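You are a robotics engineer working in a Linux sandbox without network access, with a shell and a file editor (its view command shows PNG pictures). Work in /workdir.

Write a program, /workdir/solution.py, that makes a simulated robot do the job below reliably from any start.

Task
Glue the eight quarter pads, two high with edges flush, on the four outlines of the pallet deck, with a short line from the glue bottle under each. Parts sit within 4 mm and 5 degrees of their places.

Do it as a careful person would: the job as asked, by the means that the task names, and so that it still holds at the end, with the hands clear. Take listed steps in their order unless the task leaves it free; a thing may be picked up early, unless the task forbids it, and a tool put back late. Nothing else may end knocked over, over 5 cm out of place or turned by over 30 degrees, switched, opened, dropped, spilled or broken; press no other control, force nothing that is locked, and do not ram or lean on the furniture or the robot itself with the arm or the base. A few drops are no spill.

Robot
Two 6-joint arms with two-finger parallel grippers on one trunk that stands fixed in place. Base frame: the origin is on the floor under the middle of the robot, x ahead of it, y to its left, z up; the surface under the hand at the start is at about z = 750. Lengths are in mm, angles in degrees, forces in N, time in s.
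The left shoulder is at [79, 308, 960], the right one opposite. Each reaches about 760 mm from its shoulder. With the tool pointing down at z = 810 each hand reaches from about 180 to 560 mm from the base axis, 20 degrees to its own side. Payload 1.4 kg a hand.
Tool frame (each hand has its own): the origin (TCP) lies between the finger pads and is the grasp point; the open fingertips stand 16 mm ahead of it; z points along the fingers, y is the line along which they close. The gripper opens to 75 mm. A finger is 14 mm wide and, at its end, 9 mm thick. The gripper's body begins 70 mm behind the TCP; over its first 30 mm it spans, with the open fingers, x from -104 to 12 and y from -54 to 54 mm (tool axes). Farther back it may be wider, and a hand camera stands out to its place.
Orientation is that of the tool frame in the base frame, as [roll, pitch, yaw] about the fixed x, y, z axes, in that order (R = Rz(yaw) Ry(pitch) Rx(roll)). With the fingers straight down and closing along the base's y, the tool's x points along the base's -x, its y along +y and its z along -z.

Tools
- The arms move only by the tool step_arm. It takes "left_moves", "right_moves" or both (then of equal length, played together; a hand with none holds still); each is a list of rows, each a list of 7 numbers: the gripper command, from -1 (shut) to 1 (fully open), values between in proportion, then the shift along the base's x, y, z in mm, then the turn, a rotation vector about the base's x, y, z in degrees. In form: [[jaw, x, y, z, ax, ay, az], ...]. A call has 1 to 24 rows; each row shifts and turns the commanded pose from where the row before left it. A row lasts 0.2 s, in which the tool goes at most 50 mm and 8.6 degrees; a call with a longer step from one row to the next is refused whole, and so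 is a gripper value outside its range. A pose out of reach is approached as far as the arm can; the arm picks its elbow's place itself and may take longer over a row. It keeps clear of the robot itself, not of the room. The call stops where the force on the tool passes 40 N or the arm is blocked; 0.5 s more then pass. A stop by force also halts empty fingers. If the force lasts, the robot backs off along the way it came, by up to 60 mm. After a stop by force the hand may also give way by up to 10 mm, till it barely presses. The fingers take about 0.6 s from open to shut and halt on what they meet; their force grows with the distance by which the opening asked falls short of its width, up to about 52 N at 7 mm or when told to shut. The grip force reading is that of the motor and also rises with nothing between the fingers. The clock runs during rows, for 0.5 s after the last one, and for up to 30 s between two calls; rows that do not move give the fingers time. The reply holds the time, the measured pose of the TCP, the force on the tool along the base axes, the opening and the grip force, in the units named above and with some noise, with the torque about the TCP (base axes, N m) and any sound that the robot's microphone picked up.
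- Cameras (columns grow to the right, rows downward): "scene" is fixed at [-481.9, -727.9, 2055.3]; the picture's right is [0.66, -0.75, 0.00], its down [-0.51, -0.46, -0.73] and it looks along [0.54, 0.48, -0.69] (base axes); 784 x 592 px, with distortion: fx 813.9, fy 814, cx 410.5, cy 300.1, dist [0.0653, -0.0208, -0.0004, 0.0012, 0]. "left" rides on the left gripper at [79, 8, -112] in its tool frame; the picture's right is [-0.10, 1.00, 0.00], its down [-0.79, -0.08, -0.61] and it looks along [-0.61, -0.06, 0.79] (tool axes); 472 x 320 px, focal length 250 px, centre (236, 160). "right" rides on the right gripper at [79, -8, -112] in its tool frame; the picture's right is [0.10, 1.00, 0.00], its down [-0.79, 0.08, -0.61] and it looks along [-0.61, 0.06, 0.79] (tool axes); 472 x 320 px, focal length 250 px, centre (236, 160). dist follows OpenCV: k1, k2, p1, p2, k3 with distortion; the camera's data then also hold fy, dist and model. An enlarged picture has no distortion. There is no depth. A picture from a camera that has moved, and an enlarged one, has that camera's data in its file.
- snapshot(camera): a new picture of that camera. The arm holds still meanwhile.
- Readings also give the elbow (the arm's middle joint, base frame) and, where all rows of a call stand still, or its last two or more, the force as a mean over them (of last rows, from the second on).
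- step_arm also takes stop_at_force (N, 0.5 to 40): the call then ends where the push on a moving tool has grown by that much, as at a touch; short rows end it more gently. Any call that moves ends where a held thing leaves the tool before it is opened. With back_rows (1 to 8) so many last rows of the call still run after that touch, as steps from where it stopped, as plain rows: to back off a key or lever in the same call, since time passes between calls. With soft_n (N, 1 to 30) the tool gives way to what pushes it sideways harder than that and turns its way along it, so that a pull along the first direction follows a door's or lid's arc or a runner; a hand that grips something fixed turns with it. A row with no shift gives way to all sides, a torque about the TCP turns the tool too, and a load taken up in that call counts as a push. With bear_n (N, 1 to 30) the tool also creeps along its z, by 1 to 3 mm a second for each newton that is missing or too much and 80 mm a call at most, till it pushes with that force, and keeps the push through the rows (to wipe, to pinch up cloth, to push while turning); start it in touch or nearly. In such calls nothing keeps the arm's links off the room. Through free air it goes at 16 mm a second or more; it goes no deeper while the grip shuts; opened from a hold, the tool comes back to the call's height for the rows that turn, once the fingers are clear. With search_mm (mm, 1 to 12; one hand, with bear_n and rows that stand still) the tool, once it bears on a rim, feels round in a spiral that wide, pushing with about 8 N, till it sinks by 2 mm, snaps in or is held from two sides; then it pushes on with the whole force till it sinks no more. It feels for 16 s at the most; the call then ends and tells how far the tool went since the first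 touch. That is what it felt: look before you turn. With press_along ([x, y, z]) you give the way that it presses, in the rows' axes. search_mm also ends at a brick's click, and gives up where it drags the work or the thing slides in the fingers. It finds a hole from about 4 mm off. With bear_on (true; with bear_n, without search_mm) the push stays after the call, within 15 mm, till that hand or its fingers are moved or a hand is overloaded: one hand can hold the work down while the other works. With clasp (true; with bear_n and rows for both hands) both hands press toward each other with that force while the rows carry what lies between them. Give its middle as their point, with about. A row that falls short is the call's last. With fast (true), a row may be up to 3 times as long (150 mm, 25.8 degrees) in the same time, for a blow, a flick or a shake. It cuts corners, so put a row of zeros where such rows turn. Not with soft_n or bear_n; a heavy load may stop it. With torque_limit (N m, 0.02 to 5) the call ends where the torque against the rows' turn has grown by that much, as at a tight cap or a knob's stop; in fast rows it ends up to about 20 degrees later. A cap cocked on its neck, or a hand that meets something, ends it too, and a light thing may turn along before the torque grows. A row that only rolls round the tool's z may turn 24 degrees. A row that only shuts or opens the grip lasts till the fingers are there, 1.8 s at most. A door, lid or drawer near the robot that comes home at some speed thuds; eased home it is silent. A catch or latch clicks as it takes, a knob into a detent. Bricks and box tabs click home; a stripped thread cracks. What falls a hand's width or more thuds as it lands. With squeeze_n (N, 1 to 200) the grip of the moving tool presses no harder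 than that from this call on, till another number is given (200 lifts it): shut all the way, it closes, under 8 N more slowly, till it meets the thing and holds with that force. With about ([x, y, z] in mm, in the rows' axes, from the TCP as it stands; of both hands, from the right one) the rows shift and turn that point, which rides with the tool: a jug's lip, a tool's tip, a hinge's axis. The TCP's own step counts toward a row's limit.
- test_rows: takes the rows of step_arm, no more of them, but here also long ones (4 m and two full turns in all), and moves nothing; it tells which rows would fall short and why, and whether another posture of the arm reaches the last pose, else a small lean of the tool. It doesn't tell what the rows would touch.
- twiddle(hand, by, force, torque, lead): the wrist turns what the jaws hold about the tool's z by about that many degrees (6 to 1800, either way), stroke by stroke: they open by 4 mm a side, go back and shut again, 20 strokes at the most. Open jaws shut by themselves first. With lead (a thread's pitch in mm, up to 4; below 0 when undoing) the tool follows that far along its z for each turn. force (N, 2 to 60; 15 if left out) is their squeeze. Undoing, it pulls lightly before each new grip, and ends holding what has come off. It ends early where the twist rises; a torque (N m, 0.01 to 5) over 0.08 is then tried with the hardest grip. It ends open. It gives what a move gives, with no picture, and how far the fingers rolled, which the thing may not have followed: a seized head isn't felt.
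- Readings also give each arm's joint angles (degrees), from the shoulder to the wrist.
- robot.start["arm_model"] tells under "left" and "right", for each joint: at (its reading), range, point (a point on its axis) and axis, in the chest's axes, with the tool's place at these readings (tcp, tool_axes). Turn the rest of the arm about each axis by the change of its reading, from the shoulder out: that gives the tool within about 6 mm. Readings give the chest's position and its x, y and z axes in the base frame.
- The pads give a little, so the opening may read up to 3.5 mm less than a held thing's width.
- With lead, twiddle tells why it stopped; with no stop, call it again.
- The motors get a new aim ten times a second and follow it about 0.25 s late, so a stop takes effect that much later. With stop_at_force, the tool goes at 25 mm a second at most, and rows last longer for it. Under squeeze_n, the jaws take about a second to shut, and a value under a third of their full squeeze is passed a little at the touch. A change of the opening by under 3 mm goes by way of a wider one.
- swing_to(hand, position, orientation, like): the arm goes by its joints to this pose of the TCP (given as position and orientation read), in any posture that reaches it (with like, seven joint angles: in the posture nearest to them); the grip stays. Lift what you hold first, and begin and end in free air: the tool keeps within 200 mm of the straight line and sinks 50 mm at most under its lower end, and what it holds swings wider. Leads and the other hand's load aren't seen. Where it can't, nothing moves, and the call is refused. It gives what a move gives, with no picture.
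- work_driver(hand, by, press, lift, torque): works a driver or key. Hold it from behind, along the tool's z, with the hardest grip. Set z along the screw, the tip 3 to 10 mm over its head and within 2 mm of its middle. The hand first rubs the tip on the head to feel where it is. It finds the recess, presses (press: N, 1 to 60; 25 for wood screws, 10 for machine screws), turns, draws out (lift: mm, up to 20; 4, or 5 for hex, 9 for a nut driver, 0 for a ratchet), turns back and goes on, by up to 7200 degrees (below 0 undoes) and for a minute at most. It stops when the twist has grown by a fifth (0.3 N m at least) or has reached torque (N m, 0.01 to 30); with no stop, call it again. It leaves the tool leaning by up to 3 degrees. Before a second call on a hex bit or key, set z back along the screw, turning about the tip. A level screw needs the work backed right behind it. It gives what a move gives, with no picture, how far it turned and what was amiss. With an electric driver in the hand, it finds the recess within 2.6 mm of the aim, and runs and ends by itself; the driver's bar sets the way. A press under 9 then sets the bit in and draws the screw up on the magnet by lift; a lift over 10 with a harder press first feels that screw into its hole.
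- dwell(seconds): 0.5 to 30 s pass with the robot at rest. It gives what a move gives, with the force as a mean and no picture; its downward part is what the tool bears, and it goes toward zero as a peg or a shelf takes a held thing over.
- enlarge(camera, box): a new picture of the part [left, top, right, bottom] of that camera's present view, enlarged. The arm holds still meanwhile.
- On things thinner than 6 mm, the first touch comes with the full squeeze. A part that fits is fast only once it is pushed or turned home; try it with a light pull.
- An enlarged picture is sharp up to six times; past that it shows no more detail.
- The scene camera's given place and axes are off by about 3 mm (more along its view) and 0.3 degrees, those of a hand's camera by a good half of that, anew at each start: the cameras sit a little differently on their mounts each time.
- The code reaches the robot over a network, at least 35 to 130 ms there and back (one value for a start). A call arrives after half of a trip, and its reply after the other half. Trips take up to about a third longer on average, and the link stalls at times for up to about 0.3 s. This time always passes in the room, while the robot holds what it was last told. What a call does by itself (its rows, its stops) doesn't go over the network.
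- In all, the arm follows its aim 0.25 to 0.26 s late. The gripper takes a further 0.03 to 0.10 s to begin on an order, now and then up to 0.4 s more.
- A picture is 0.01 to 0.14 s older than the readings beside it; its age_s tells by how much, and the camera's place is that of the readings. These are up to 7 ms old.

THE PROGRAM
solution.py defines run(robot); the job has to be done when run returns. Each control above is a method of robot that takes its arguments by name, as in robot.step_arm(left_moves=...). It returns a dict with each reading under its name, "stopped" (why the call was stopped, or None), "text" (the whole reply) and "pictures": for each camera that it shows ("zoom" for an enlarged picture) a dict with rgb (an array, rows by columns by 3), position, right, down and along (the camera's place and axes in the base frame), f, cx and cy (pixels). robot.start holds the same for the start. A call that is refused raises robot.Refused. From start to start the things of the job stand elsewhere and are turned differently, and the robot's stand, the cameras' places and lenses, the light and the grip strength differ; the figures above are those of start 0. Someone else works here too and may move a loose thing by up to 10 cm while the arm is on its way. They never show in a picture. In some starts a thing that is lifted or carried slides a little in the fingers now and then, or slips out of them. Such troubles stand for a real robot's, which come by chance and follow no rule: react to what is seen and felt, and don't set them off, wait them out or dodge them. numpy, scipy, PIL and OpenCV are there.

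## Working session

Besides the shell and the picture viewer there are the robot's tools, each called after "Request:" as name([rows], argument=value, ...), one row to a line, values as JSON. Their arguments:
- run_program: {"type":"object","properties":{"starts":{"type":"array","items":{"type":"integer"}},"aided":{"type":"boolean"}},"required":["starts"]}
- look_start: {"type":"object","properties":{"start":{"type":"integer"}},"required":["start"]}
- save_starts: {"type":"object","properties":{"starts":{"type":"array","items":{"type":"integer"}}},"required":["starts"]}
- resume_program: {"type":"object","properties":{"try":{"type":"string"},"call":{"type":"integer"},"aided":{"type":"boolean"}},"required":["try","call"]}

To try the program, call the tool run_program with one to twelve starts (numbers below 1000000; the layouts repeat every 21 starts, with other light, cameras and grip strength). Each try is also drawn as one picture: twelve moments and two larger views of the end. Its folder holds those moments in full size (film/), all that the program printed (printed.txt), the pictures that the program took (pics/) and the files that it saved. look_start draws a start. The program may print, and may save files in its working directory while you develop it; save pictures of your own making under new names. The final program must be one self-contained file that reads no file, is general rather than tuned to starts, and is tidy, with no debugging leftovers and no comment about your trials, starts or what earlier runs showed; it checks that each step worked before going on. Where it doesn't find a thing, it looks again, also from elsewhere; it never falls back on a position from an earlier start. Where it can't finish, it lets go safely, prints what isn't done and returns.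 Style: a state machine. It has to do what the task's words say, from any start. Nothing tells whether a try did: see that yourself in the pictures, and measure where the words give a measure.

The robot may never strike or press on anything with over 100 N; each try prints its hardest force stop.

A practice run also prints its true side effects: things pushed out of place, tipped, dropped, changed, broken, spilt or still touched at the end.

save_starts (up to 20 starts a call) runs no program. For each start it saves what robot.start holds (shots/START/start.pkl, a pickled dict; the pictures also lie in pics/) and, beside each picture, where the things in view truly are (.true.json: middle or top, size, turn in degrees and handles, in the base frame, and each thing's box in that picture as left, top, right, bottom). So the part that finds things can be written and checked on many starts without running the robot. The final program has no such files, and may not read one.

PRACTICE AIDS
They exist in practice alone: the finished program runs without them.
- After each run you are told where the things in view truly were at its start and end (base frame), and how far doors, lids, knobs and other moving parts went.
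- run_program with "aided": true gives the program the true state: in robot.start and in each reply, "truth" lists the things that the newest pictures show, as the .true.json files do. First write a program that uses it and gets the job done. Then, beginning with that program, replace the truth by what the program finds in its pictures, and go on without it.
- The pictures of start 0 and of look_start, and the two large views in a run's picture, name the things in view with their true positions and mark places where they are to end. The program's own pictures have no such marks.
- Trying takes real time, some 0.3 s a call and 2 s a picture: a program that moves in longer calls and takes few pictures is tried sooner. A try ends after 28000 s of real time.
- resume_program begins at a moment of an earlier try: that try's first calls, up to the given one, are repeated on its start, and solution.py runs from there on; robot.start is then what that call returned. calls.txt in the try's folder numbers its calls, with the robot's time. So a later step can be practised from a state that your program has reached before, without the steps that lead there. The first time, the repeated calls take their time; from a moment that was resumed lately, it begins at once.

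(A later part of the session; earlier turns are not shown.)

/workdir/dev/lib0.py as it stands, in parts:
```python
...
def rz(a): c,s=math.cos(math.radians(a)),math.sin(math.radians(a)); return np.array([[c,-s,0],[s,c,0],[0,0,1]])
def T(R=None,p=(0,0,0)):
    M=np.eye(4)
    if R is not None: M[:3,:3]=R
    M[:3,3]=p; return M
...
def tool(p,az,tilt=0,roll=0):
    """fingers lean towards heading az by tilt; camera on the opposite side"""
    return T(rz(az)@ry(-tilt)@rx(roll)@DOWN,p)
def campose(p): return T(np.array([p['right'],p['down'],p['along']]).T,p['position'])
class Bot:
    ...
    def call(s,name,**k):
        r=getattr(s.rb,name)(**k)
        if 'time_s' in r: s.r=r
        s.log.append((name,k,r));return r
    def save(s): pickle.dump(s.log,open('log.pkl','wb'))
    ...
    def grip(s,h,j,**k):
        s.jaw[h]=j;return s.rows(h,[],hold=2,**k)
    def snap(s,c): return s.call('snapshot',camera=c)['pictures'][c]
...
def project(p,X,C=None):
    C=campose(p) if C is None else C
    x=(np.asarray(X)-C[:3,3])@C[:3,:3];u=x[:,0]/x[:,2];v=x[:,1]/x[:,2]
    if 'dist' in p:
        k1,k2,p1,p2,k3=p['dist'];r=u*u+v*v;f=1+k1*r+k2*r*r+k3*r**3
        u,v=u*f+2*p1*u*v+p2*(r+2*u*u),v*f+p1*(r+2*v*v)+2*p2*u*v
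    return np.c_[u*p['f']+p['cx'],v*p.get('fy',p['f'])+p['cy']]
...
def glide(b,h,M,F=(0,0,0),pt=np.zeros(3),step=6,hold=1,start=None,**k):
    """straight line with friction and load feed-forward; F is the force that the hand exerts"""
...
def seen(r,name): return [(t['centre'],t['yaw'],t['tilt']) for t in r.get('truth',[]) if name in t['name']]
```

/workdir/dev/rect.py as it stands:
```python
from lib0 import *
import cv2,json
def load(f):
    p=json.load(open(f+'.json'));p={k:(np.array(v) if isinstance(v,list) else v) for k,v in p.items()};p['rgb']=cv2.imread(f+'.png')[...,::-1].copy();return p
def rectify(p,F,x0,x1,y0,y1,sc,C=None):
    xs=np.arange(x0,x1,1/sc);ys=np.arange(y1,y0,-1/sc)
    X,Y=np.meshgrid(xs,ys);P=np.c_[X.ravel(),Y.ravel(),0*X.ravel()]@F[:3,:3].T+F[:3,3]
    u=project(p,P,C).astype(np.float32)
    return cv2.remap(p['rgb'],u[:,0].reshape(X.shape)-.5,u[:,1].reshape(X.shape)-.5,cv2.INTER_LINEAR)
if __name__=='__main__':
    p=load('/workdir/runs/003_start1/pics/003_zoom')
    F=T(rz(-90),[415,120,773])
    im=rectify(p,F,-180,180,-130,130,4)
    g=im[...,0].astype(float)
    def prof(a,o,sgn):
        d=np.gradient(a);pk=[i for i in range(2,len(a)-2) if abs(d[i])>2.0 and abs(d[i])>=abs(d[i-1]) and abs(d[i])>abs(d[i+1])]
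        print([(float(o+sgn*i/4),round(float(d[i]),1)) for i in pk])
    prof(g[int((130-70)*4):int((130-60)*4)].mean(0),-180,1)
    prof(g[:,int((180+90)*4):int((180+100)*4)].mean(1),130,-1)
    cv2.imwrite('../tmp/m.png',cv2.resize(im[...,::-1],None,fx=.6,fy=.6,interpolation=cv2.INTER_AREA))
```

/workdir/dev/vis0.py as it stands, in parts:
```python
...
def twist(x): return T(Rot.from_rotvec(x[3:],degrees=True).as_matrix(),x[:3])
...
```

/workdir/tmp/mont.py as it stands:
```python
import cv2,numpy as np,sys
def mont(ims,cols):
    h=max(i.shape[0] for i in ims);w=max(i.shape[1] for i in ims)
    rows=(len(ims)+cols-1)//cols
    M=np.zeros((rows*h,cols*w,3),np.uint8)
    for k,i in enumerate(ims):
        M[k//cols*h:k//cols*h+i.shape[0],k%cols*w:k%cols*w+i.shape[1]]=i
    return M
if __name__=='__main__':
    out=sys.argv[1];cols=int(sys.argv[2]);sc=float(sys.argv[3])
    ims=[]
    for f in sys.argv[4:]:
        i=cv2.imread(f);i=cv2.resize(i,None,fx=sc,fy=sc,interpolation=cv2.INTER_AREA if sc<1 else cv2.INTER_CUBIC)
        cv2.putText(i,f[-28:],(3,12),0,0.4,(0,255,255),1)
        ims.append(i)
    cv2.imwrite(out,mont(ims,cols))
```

```bash
cd /workdir; d=$(ls -d runs/* | tail -1); echo $d; head -26 $d/printed.txt; tail -3 $d/calls.txt; python3 tmp/mont.py tmp/m.png 4 0.8 $(ls $d/pics/*left.png $d/pics/*right.png | grep -v 000_ | sed -n '2,5p;7p;10,12p')
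```

```text
runs/009_start1
   glide 5.0 err [0.6 1.1 3.6] qerr [ 0.11 -0.41  0.14 -0.13  0.11  0.  ] F [-2.0, -0.6, 5.7] w 26.0
   glide 6.0 err [0.4 0.7 3.5] qerr [ 0.05 -0.16 -0.45  0.52  0.03  0.04] F [-4.2, -0.8, 3.9] w 26.0
   glide 10.1 err [ 1.3 12.9  3.8] qerr [ 0.64 -0.22  0.11 -1.09 -1.86  0.78] F [3.6, 3.7, 0.7] w 26.2
   glide 11.6 err [-0.4 -1.7  2.1] qerr [-0.2  -0.49  0.48 -0.18 -0.12  0.02] F [-4.0, -0.2, -2.5] w 26.3
[([619.0, 269.0, 765.0], -87.0, 0), ([629.0, -136.0, 765.0], 87.0, 0)]
   glide 20.4 err [ 0.  -0.3  2.3] qerr [ 0.08 -0.49  0.53 -0.44  0.13 -0.1 ] F [-7.4, 1.7, 1.9] w 0.0
   glide 21.4 err [-0.1  0.6  2. ] qerr [-0.03 -0.43  0.44 -0.31  0.08 -0.03] F [-4.6, 0.1, 3.9] w 0.0
   glide 24.7 err [ 4.4 -9.5  2.8] qerr [ 0.56 -0.09 -0.01 -0.97 -1.5   0.37] F [3.7, -0.8, 0.4] w 0.0
   glide 26.2 err [ 1.  -1.2  0.3] qerr [ 0.14  0.17 -0.37  0.19  0.03  0.04] F [-3.4, -0.8, -1.8] w 0.0
[([602.0, 297.0, 765.0], -88.0, 0), ([629.0, -136.0, 765.0], 87.0, 0)]
   glide 32.1 err [-0.1 -1.4 -0.1] qerr [ 0.14  0.07 -0.05 -0.12  0.1   0.1 ] F [-9.7, 4.0, -0.6] w 75.0
gripped 33.5 [593.4  26.3 879.5] err [ 1.78 -0.32  6.16] F [-5.58, 2.78, -0.12] w 40.6 52.3 [27.2 47.4 69.8 17.5 90.2  0. ]
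   glide 36.0 err [ 3.4 -1.5  0.2] qerr [-0.01  0.61 -0.84 -0.27  0.02 -0.08] F [-2.0, 0.8, -2.8] w 40.6
[([596.0, 27.0, 912.0], -90.0, 1)]
   glide 38.2 err [ 0.02 -1.22  2.5 ] qerr [ 0.06  0.01 -0.67  0.77 -0.18  0.01] F [4.9, -2.7, -1.1] w 40.6
   glide 39.8 err [0.02 0.68 1.3 ] qerr [-0.01 -0.24  0.07  0.06  0.2   0.11] F [0.1, 0.5, -0.1] w 40.6
   glide 41.4 err [-0.58  0.08  3.1 ] qerr [ 0.02 -0.43 -0.18  0.61 -0.01 -0.01] F [-1.8, 1.6, 2.6] w 40.6
   glide 44.1 err [3.62 0.78 3.7 ] qerr [-0.14 -0.17 -0.25 -0.28  0.37 -0.57] F [-2.4, 3.1, -1.3] w 40.6
   glide 45.7 err [2.62 0.28 0.6 ] qerr [-0.12  0.04  0.15 -0.78  0.21 -0.13] F [-2.1, 3.1, -4.6] w 40.6
[([478.0, 12.0, 883.0], -95.0, 1)]
   glide 47.9 err [0.92 0.38 1.8 ] qerr [-0.17 -0.12 -0.27  0.3  -0.08  0.02] F [4.0, -3.4, -0.5] w 40.6
   glide 49.5 err [0.22 0.58 0.3 ] qerr [-0.05 -0.04 -0.1   0.24  0.11  0.1 ] F [0.9, 0.2, 0.5] w 40.6
   glide 51.0 err [ 2.02 -0.92  3.6 ] qerr [-0.06 -0.18 -0.59  0.47  0.09  0.11] F [0.0, 0.8, 2.6] w 40.6
   glide 53.5 err [4.02 0.18 3.9 ] qerr [-0.19 -0.22 -0.33 -0.14  0.44 -0.51] F [-1.6, 3.5, 0.6] w 40.6
   glide 55.1 err [ 1.72 -1.72  2.9 ] qerr [ 0.14 -0.1  -0.19 -0.4   0.31 -0.14] F [0.6, 0.0, -3.0] w 40.6
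[([355.0, 10.0, 885.0], -105.0, 1)]
66 90.4 s step_arm
67 90.5 s snapshot
68 90.6 s snapshot
```

View /workdir/tmp/m.png

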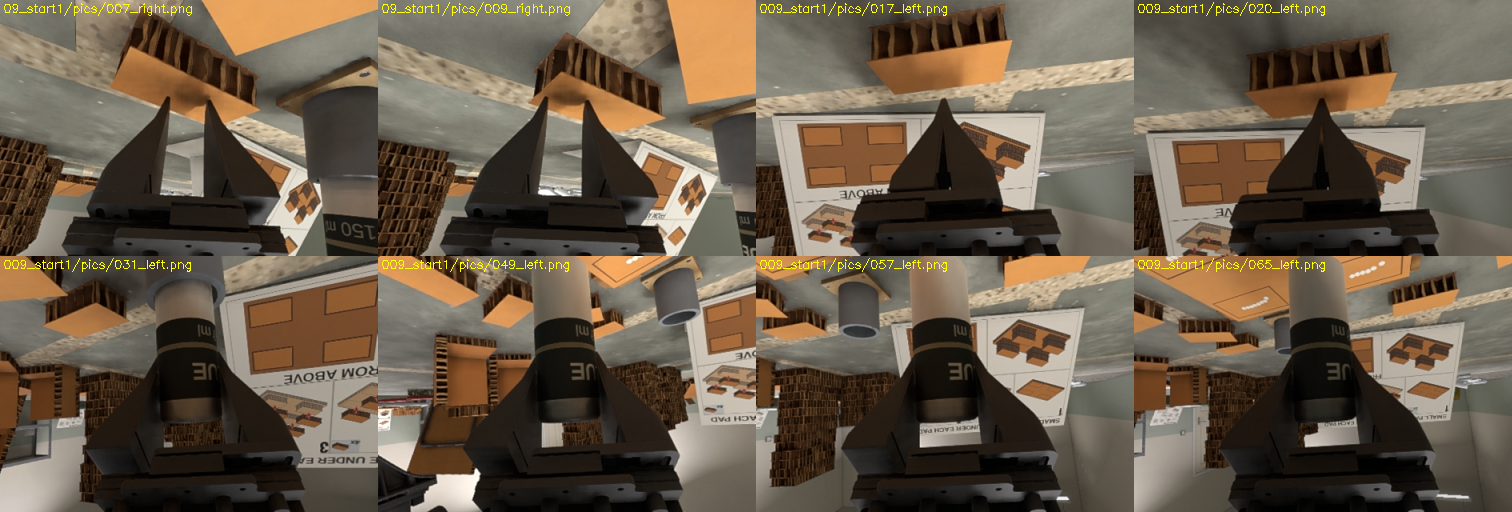

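```bash
cd /workdir; cat > solution.py <<'E'
import sys; sys.path.insert(0,'/workdir/dev')
from lib0 import *
def run(robot):
    b=Bot(robot);h='left';b.cmd[h]=tool([430,150,960],-27,0)
    def g(M,**k):
        import io,contextlib
        with contextlib.redirect_stdout(io.StringIO()): return glide(b,h,M,**k)
    def tell(tag,xy):
        b.snap(h);r=b.log[-1][2]
        print(tag,b.r['time_s'],b.r['left_position'],b.r['left_force'],[p for p in seen(r,'pad') if np.hypot(p[0][0]-xy[0],p[0][1]-xy[1])<40],[(t['centre'],t['foot_top_z'],t['tilt']) for t in r['truth'] if 'deck' in t['name']],[l for l in b.r['text'].split('\n') if not l.startswith(('left','right_','chest','time'))])
    def cycle(p,yaw,xy,wait):
        g(tool([p[0],p[1],880],yaw),step=35);g(tool([p[0],p[1],815],yaw),step=20);b.snap(h)
        g(tool([p[0],p[1],771],yaw),step=10);b.grip(h,-1,squeeze_n=25);b.grip(h,-1);b.snap(h)
        g(tool([p[0],p[1],870],yaw),step=25);b.snap(h)
        S=lambda z:tool([xy[0],xy[1],794+z],-90)
        g(S(70),step=30);g(S(25),step=15);b.snap(h);g(S(6),step=6);tell('hover',xy)
        g(S(-2),step=4);g(S(-2),F=(0,0,-6),hold=8);tell('pressed',xy)
        g(S(9),step=3,hold=3);tell('lift at once',xy)
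        g(S(-2),step=4);g(S(-2),F=(0,0,-6),hold=8);g(S(-1));b.grip(h,1)
        g(S(40),step=15);tell('released',xy)
        b.call('dwell',seconds=wait)
        g(S(-1),step=10);b.grip(h,-1);b.grip(h,-1)
        g(S(9),step=3,hold=3);tell('lift later',xy)
        g(S(-1),step=4);b.grip(h,1);g(S(80),step=15);tell('end',xy)
    cycle((299,409),-85,(353.5,208),30)
    while b.r['time_s']<450: b.call('dwell',seconds=30)
    cycle((377,374),-86,(476.5,208),30)
    b.save()
E
```

```text
(no output)
```

Request:
resume_program(try="009_start1", call=66, aided=true)

```text
start 1: the program ran to its end; ended at 541 s after 80 calls; force stops 0; side effects: none; picture: runs/010_start1/film.png
truly, at the start (base frame, mm): quarter pad middle [310.0, -164.0, 765.0], turned -19.0 degrees; quarter pad middle [299.0, 409.0, 765.0], turned -85.0 degrees; quarter pad middle [423.0, -177.0, 765.0], turned -88.0 degrees; quarter pad middle [377.0, 374.0, 765.0], turned -86.0 degrees; quarter pad middle [534.0, -126.0, 765.0], turned -118.0 degrees; quarter pad middle [619.0, 269.0, 765.0], turned -87.0 degrees; quarter pad middle [637.0, -94.0, 765.0], turned 86.0 degrees; quarter pad middle [497.0, 416.0, 765.0], turned 115.0 degrees; short wall middle [314.0, 655.0, 808.0], turned -90.0 degrees; short wall middle [347.0, 655.0, 808.0], turned -90.0 degrees; white divider middle [380.0, 655.0, 800.0], turned -90.0 degrees; long wall middle [413.0, 655.0, 808.0], turned -90.0 degrees; long wall middle [446.0, 655.0, 808.0], turned -90.0 degrees; corner post middle [545.0, 590.0, 821.0], turned 180.0 degrees; corner protector middle [445.0, -452.0, 830.0], turned 10.0 degrees; pallet deck middle [415.0, 120.0, 765.0], turned -90.0 degrees
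truly, at the end (base frame, mm): quarter pad middle [310.0, -164.0, 765.0], turned -19.0 degrees; quarter pad middle [352.0, 212.0, 788.0], turned -89.0 degrees; quarter pad middle [423.0, -177.0, 765.0], turned -88.0 degrees; quarter pad middle [475.0, 210.0, 788.0], turned -89.0 degrees; quarter pad middle [534.0, -126.0, 765.0], turned -118.0 degrees; quarter pad middle [605.0, 297.0, 765.0], turned -88.0 degrees; quarter pad middle [628.0, -136.0, 765.0], turned 87.0 degrees; quarter pad middle [497.0, 416.0, 765.0], turned 115.0 degrees; pallet deck middle [414.0, 120.0, 765.0], turned -90.0 degrees; foam-tipped glue bottle middle [593.0, 29.0, 839.0], turned -90.0 degrees; corner protector middle [445.0, -452.0, 830.0], turned 10.0 degrees; leaflet middle [860.0, 198.0, 883.0], turned -103.0 degrees; corner post middle [545.0, 590.0, 821.0], turned 180.0 degrees; skew-cut single-ply offcut middle [572.0, -642.0, 925.0], turned 51.0 degrees; corner protector middle [622.0, -516.0, 830.0], turned 29.0 degrees; corner post middle [545.0, 650.0, 821.0], turned 90.0 degrees
hover 105.7 [351.9, 207.0, 799.2] [0.0, -0.5, 0.7] [([352.0, 211.0, 797.0], -89.0, 1)] [([415.0, 120.0, 765.0], [758.0, 773.0], 0)] []
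pressed 109.4 [351.8, 205.5, 790.6] [0.0, 0.7, 1.4] [([352.0, 211.0, 789.0], -89.0, 1)] [([415.0, 120.0, 765.0], [758.0, 773.0], 0)] []
lift at once 111.8 [354.7, 206.9, 802.4] [-0.1, -0.6, -1.2] [([355.0, 210.0, 800.0], -89.0, 1)] [([414.0, 120.0, 765.0], [758.0, 773.0], 0)] []
released 119.2 [354.9, 207.2, 835.7] [0.9, -0.1, -0.9] [([353.0, 212.0, 788.0], -89.0, 0)] [([415.0, 120.0, 765.0], [758.0, 773.0], 0)] []
lift later 157.3 [352.6, 208.6, 801.8] [0.2, -1.1, -3.0] [([353.0, 212.0, 799.0], -89.0, 0)] [([414.0, 120.0, 776.0], [768.0, 784.0], 0)] []
end 162.2 [355.2, 207.2, 876.0] [0.9, -0.8, -1.3] [([352.0, 212.0, 788.0], -89.0, 0)] [([414.0, 120.0, 765.0], [758.0, 773.0], 0)] []
hover 484.4 [475.1, 207.3, 800.2] [-1.3, 0.6, 0.7] [([474.0, 209.0, 797.0], -90.0, 1)] [([414.0, 120.0, 765.0], [758.0, 773.0], 0)] []
pressed 488.2 [474.9, 206.6, 791.0] [-2.7, 0.8, 6.7] [([474.0, 209.0, 788.0], -90.0, 0)] [([414.0, 120.0, 765.0], [758.0, 773.0], 0)] []
lift at once 490.5 [478.0, 206.9, 802.8] [2.3, -1.2, -1.3] [([477.0, 209.0, 798.0], -90.0, 0)] [([414.0, 120.0, 765.0], [758.0, 773.0], 0)] []
released 498.1 [476.7, 208.5, 833.2] [-0.3, -0.3, -2.6] [([477.0, 211.0, 788.0], -90.0, 0)] [([414.0, 120.0, 765.0], [758.0, 773.0], 0)] []
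lift later 536.2 [476.9, 208.1, 801.3] [0.5, 0.5, -1.6] [([476.0, 210.0, 797.0], -89.0, 0)] [([414.0, 120.0, 765.0], [758.0, 773.0], 0)] []
end 541.0 [476.7, 207.7, 873.0] [0.6, -0.2, -1.5] [([475.0, 210.0, 788.0], -89.0, 0)] [([414.0, 120.0, 765.0], [758.0, 773.0], 0)] []
```

```bash
cd /workdir; d=$(ls -d runs/* | tail -1); echo $d;  python3 tmp/mont.py tmp/m.png 4 1 $(ls -v $d/pics/*left.png | tail -20 | sed -n '1,5p;8p;15p;20p')
```

```text
runs/010_start1
```

View /workdir/tmp/m.png

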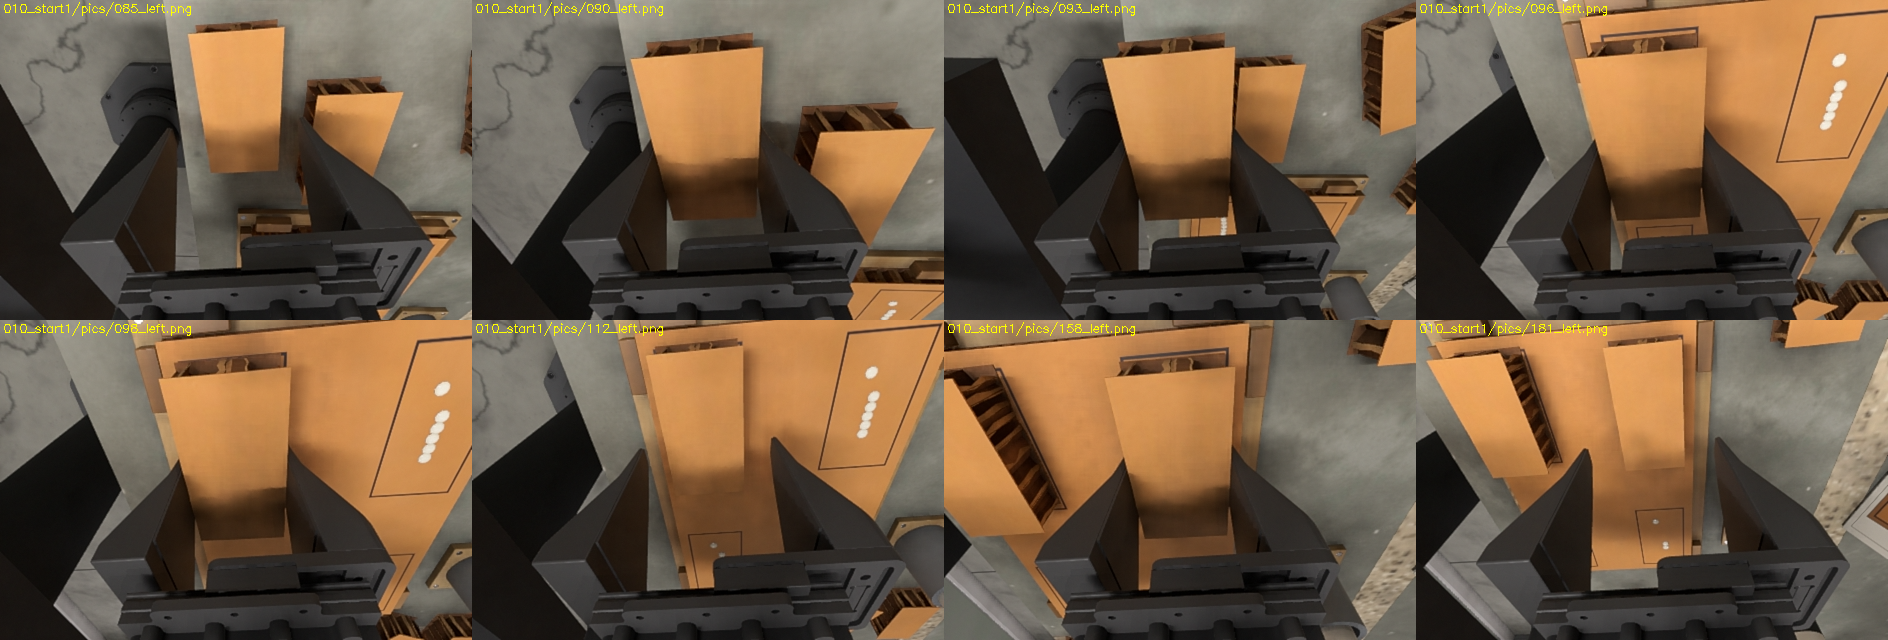

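```bash
cd /workdir/dev; cat > an4.py <<'E'
from vis0 import *
from rect import load,rectify
import sys; sys.path.insert(0,'../tmp'); from mont import mont
import glob
F=T(rz(-90),[415,120,773]);ims=[]
for f in ['009_start1/pics/065_left',sorted(glob.glob('../runs/009_start1/pics/*left.png'))[-1][8:-4],'010_start1/pics/181_left']:
    p=load('../runs/'+f);C=campose(p)@twist(np.zeros(6))
    ims.append(rectify(p,F,-160,160,-110,110,1.8)[...,::-1])
cv2.imwrite('../tmp/m.png',mont(ims,3))
E
python3 an4.py
```

```text
(no output)
```

View /workdir/tmp/m.png

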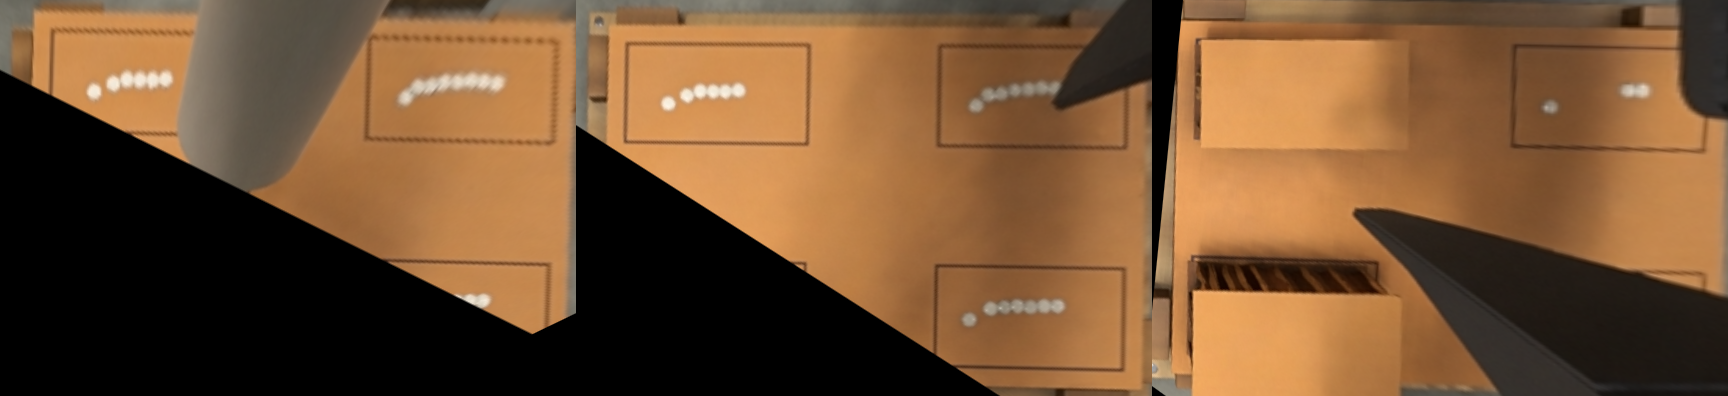

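```bash
cd /workdir; ls -v runs/010_start1/pics/*.png | xargs -n1 basename | tr '\n' ' '; python3 - <<'E'
import cv2,sys
sys.path.insert(0,'tmp');from mont import mont
ims=[cv2.resize(cv2.imread(f'runs/010_start1/film/{f}')[:,:],None,fx=1,fy=1) for f in sorted(__import__('os').listdir('runs/010_start1/film'))]
print(ims[0].shape, sorted(__import__('os').listdir('runs/010_start1/film')))
h,w=ims[0].shape[:2]
cv2.imwrite('tmp/m.png',mont([cv2.resize(i[int(h*.38):int(h*.7),int(w*.42):int(w*.68)],None,fx=1.5,fy=1.5) for i in ims],6))
E
```

```text
085_left.png 090_left.png 093_left.png 096_left.png 098_left.png 102_left.png 105_left.png 112_left.png 119_left.png 124_left.png 147_left.png 151_left.png 153_left.png 156_left.png 158_left.png 161_left.png 163_left.png 170_left.png 177_left.png 181_left.png (400, 640, 3) ['00_0s.png', '01_17s.png', '02_36s.png', '03_60s.png', '04_77s.png', '05_95s.png', '06_112s.png', '07_159s.png', '08_254s.png', '09_377s.png', '10_468s.png', '11_541s.png']
```

View /workdir/tmp/m.png

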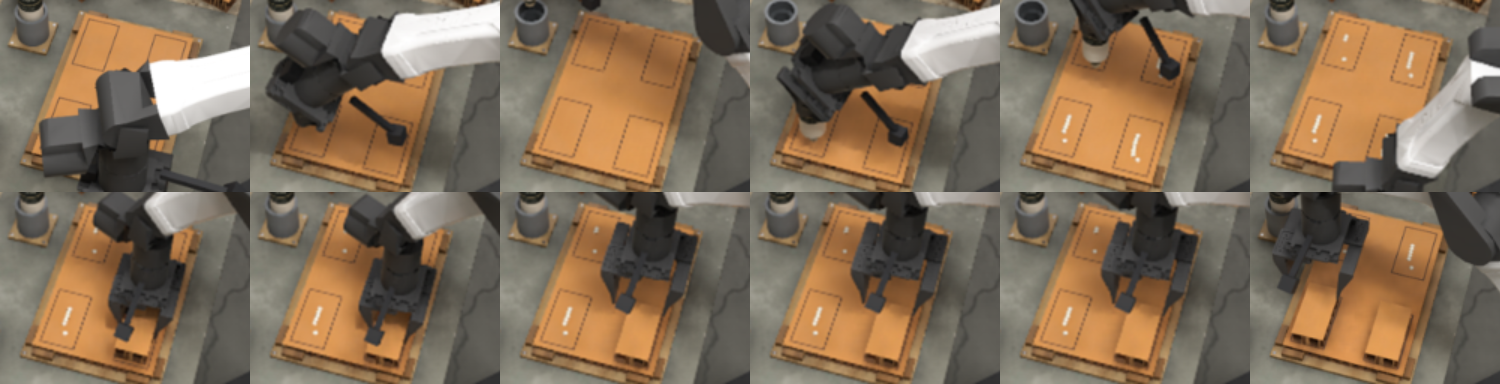

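```bash
cd /workdir; cat > solution.py <<'E'
import sys; sys.path.insert(0,'/workdir/dev')
from lib0 import *
def run(robot):
    b=Bot(robot);h='left';b.cmd[h]=tool([430,150,960],-27,0)
    def g(M,**k):
        import io,contextlib
        with contextlib.redirect_stdout(io.StringIO()): return glide(b,h,M,**k)
    def tell(tag,xy):
        b.snap(h);r=b.log[-1][2]
        print(tag,b.r['time_s'],[p for p in seen(r,'pad') if np.hypot(p[0][0]-xy[0],p[0][1]-xy[1])<40],[(t['centre'],t['tilt']) for t in r['truth'] if 'deck' in t['name']])
    def until(t):
        while b.r['time_s']<t-.6: b.call('dwell',seconds=float(min(30,t-b.r['time_s'])))
    def put(p,yaw,xy,t,F):
        g(tool([p[0],p[1],880],yaw),step=35);g(tool([p[0],p[1],815],yaw),step=20)
        g(tool([p[0],p[1],771],yaw),step=10);b.grip(h,-1,squeeze_n=25);b.grip(h,-1)
        g(tool([p[0],p[1],870],yaw),step=25)
        S=lambda z:tool([xy[0],xy[1],794+z],-90)
        g(S(70),step=30);b.snap(h);g(S(25),step=15);until(t-3);g(S(6),step=6)
        g(S(-3),step=4);print('touch',b.r['time_s']);g(S(-3),F=(0,0,-F),hold=4);g(S(-2));b.grip(h,1)
        g(S(80),step=15)
    def test(xy):
        S=lambda z:tool([xy[0],xy[1],794+z],-90)
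        g(S(80),step=25);g(S(-1),step=12);b.grip(h,-1);b.grip(h,-1)
        g(S(7),step=3,hold=3);tell('lift',xy)
        g(S(-2),step=4);b.grip(h,1);g(S(80),step=15)
    B,D,C=(476.5,208),(353.5,208),(353.5,32)
    put((299,409),-85,B,64+80,0);test(B)
    put((377,374),-86,D,73+130,6)
    put((497,416),-65,C,53+220,6)
    until(330)
    for s in (C,D,B): test(s)
    b.save()
E
```

```text
(no output)
```

Request:
resume_program(try="009_start1", call=66, aided=true)

```text
start 1: the program ran to its end; ended at 372 s after 88 calls; force stops 0; side effects: none; picture: runs/011_start1/film.png
truly, at the start (base frame, mm): quarter pad middle [310.0, -164.0, 765.0], turned -19.0 degrees; quarter pad middle [299.0, 409.0, 765.0], turned -85.0 degrees; quarter pad middle [423.0, -177.0, 765.0], turned -88.0 degrees; quarter pad middle [377.0, 374.0, 765.0], turned -86.0 degrees; quarter pad middle [534.0, -126.0, 765.0], turned -118.0 degrees; quarter pad middle [619.0, 269.0, 765.0], turned -87.0 degrees; quarter pad middle [637.0, -94.0, 765.0], turned 86.0 degrees; quarter pad middle [497.0, 416.0, 765.0], turned 115.0 degrees; short wall middle [314.0, 655.0, 808.0], turned -90.0 degrees; short wall middle [347.0, 655.0, 808.0], turned -90.0 degrees; white divider middle [380.0, 655.0, 800.0], turned -90.0 degrees; long wall middle [413.0, 655.0, 808.0], turned -90.0 degrees; long wall middle [446.0, 655.0, 808.0], turned -90.0 degrees; corner post middle [545.0, 590.0, 821.0], turned 180.0 degrees; corner protector middle [445.0, -452.0, 830.0], turned 10.0 degrees; pallet deck middle [415.0, 120.0, 765.0], turned -90.0 degrees
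truly, at the end (base frame, mm): quarter pad middle [310.0, -164.0, 765.0], turned -19.0 degrees; quarter pad middle [476.0, 212.0, 789.0], turned -89.0 degrees; quarter pad middle [423.0, -177.0, 765.0], turned -88.0 degrees; quarter pad middle [351.0, 211.0, 788.0], turned -89.0 degrees; quarter pad middle [534.0, -126.0, 765.0], turned -118.0 degrees; quarter pad middle [605.0, 297.0, 765.0], turned -88.0 degrees; quarter pad middle [628.0, -136.0, 765.0], turned 87.0 degrees; quarter pad middle [355.0, 37.0, 789.0], turned 91.0 degrees; pallet deck middle [416.0, 119.0, 765.0], turned -90.0 degrees; foam-tipped glue bottle middle [593.0, 29.0, 839.0], turned -90.0 degrees; corner protector middle [445.0, -452.0, 830.0], turned 10.0 degrees; leaflet middle [860.0, 198.0, 883.0], turned -103.0 degrees; corner post middle [545.0, 590.0, 821.0], turned 180.0 degrees; skew-cut single-ply offcut middle [572.0, -642.0, 925.0], turned 51.0 degrees; corner protector middle [622.0, -516.0, 830.0], turned 29.0 degrees; corner post middle [545.0, 650.0, 821.0], turned 90.0 degrees
touch 144.2
lift 158.2 [([476.0, 211.0, 794.0], -89.0, 1)] [([416.0, 119.0, 771.0], 0)]
touch 203.8
touch 273.4
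lift 339.1 [([355.0, 37.0, 795.0], 91.0, 1)] [([415.0, 119.0, 771.0], 0)]
lift 353.6 [([351.0, 211.0, 796.0], -89.0, 0)] [([415.0, 120.0, 773.0], 0)]
lift 367.6 [([475.0, 212.0, 791.0], -89.0, 1)] [([414.0, 120.0, 768.0], 0)]
```

```bash
cd /workdir; python3 - <<'E'
s=open('solution.py').read()
s=s.replace("put((299,409),-85,B,64+80,0);test(B)","put((299,409),-85,C,53+280,4)").replace("D,73+130,6","B,64+320,4").replace("C,53+220,6","D,73+400,4").replace("until(330)","until(520)").replace("for s in (C,D,B)","for s in (D,B,C)")
open('solution.py','w').write(s)
E
```

```text
(no output)
```

Request:
resume_program(try="009_start1", call=66, aided=true)

```text
start 1: the program ran to its end; ended at 562 s after 86 calls; force stops 0; side effects: none; picture: runs/012_start1/film.png
truly, at the start (base frame, mm): quarter pad middle [310.0, -164.0, 765.0], turned -19.0 degrees; quarter pad middle [299.0, 409.0, 765.0], turned -85.0 degrees; quarter pad middle [423.0, -177.0, 765.0], turned -88.0 degrees; quarter pad middle [377.0, 374.0, 765.0], turned -86.0 degrees; quarter pad middle [534.0, -126.0, 765.0], turned -118.0 degrees; quarter pad middle [619.0, 269.0, 765.0], turned -87.0 degrees; quarter pad middle [637.0, -94.0, 765.0], turned 86.0 degrees; quarter pad middle [497.0, 416.0, 765.0], turned 115.0 degrees; short wall middle [314.0, 655.0, 808.0], turned -90.0 degrees; short wall middle [347.0, 655.0, 808.0], turned -90.0 degrees; white divider middle [380.0, 655.0, 800.0], turned -90.0 degrees; long wall middle [413.0, 655.0, 808.0], turned -90.0 degrees; long wall middle [446.0, 655.0, 808.0], turned -90.0 degrees; corner post middle [545.0, 590.0, 821.0], turned 180.0 degrees; corner protector middle [445.0, -452.0, 830.0], turned 10.0 degrees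; pallet deck middle [415.0, 120.0, 765.0], turned -90.0 degrees
truly, at the end (base frame, mm): quarter pad middle [310.0, -164.0, 765.0], turned -19.0 degrees; quarter pad middle [355.0, 37.0, 788.0], turned -89.0 degrees; quarter pad middle [423.0, -177.0, 765.0], turned -88.0 degrees; quarter pad middle [472.0, 213.0, 788.0], turned -89.0 degrees; quarter pad middle [534.0, -126.0, 765.0], turned -118.0 degrees; quarter pad middle [605.0, 297.0, 765.0], turned -88.0 degrees; quarter pad middle [628.0, -136.0, 765.0], turned 87.0 degrees; quarter pad middle [350.0, 210.0, 788.0], turned 91.0 degrees; pallet deck middle [414.0, 120.0, 765.0], turned -90.0 degrees; foam-tipped glue bottle middle [593.0, 29.0, 839.0], turned -90.0 degrees; corner protector middle [445.0, -452.0, 830.0], turned 10.0 degrees; skew-cut single-ply offcut middle [572.0, -642.0, 925.0], turned 51.0 degrees; corner protector middle [622.0, -516.0, 830.0], turned 29.0 degrees
touch 333.4
touch 384.2
touch 473.6
lift 529.2 [([355.0, 208.0, 799.0], 91.0, 1)] [([415.0, 120.0, 765.0], 0)]
lift 543.2 [([477.0, 211.0, 795.0], -89.0, 0)] [([415.0, 120.0, 765.0], 0)]
lift 557.8 [([355.0, 37.0, 792.0], -89.0, 0)] [([414.0, 119.0, 770.0], 0)]
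```

```bash
cd /workdir/dev; cat > an5.py <<'E'
from vis0 import *
from rect import load,rectify
import sys; sys.path.insert(0,'../tmp'); from mont import mont
def back(p,u,z):
    C=campose(p);x=cv2.undistortPoints(np.array([[u]],float),np.array([[p['f'],0,p['cx']],[0,p.get('fy',p['f']),p['cy']],[0,0,1]]),p.get('dist',np.zeros(5)))[0,0]
    d=C[:3,:3]@np.r_[x,1];return C[:3,3]+d*(z-C[2,3])/d[2]
p0=load('../shots/0/pics/000_scene');p1=load('../shots/1/pics/000_scene')
for z in(880,890,900,910):
    print(z,[back(p0,u,z)[:2] for u in((537,549),(102,359))],[back(p1,u,z)[:2] for u in((544,512),(735,543),(762,119),(632,97))])
ims=[]
def box(im,p,lo,hi):
    for z in (lo[2],hi[2]):
        q=project(p,np.array([[lo[0],lo[1],z],[hi[0],lo[1],z],[hi[0],hi[1],z],[lo[0],hi[1],z]]));cv2.polylines(im,[(q*16).astype(np.int32)],True,(0,255,0),1,cv2.LINE_AA,4)
for s in(9,19):
    p=load(f'../shots/{s}/pics/000_scene');im=p['rgb'][...,::-1].copy();box(im,p,(-70,-380,853),(130,380,893));ims.append(im)
p=load('../runs/003_start1/pics/002_zoom');im=p['rgb'][...,::-1].copy()
a=np.linspace(0,6.283,40)
for r,z in((21,905),(21,888),(21,838),(29,818),(29,758)):
    q=project(p,np.c_[595+5.5+r*np.cos(a),30+.5+r*np.sin(a),z+0*a]);cv2.polylines(im,[(q*16).astype(np.int32)],True,(0,255,0),1,cv2.LINE_AA,4)
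ims.append(im[:,200:560])
cv2.imwrite('../tmp/m.png',np.hstack([i[:590] for i in ims]))
E
python3 an5.py
```

```text
880 [array([ 149.96, -433.39]), array([-76.37, 430.84])] [array([173.99, 445.85]), array([-69.77, 414.95]), array([ -63.41, -400.2 ]), array([ 171.33, -396.01])]
890 [array([ 144.58, -435.9 ]), array([-79.82, 420.98])] [array([174.58, 449.78]), array([-66.89, 419.17]), array([ -60.58, -388.31]), array([ 171.95, -384.16])]
900 [array([ 139.21, -438.4 ]), array([-83.27, 411.12])] [array([175.18, 453.72]), array([-64.  , 423.39]), array([ -57.76, -376.42]), array([ 172.57, -372.31])]
910 [array([ 133.83, -440.91]), array([-86.73, 401.26])] [array([175.77, 457.65]), array([-61.12, 427.62]), array([ -54.93, -364.53]), array([ 173.19, -360.46])]
```

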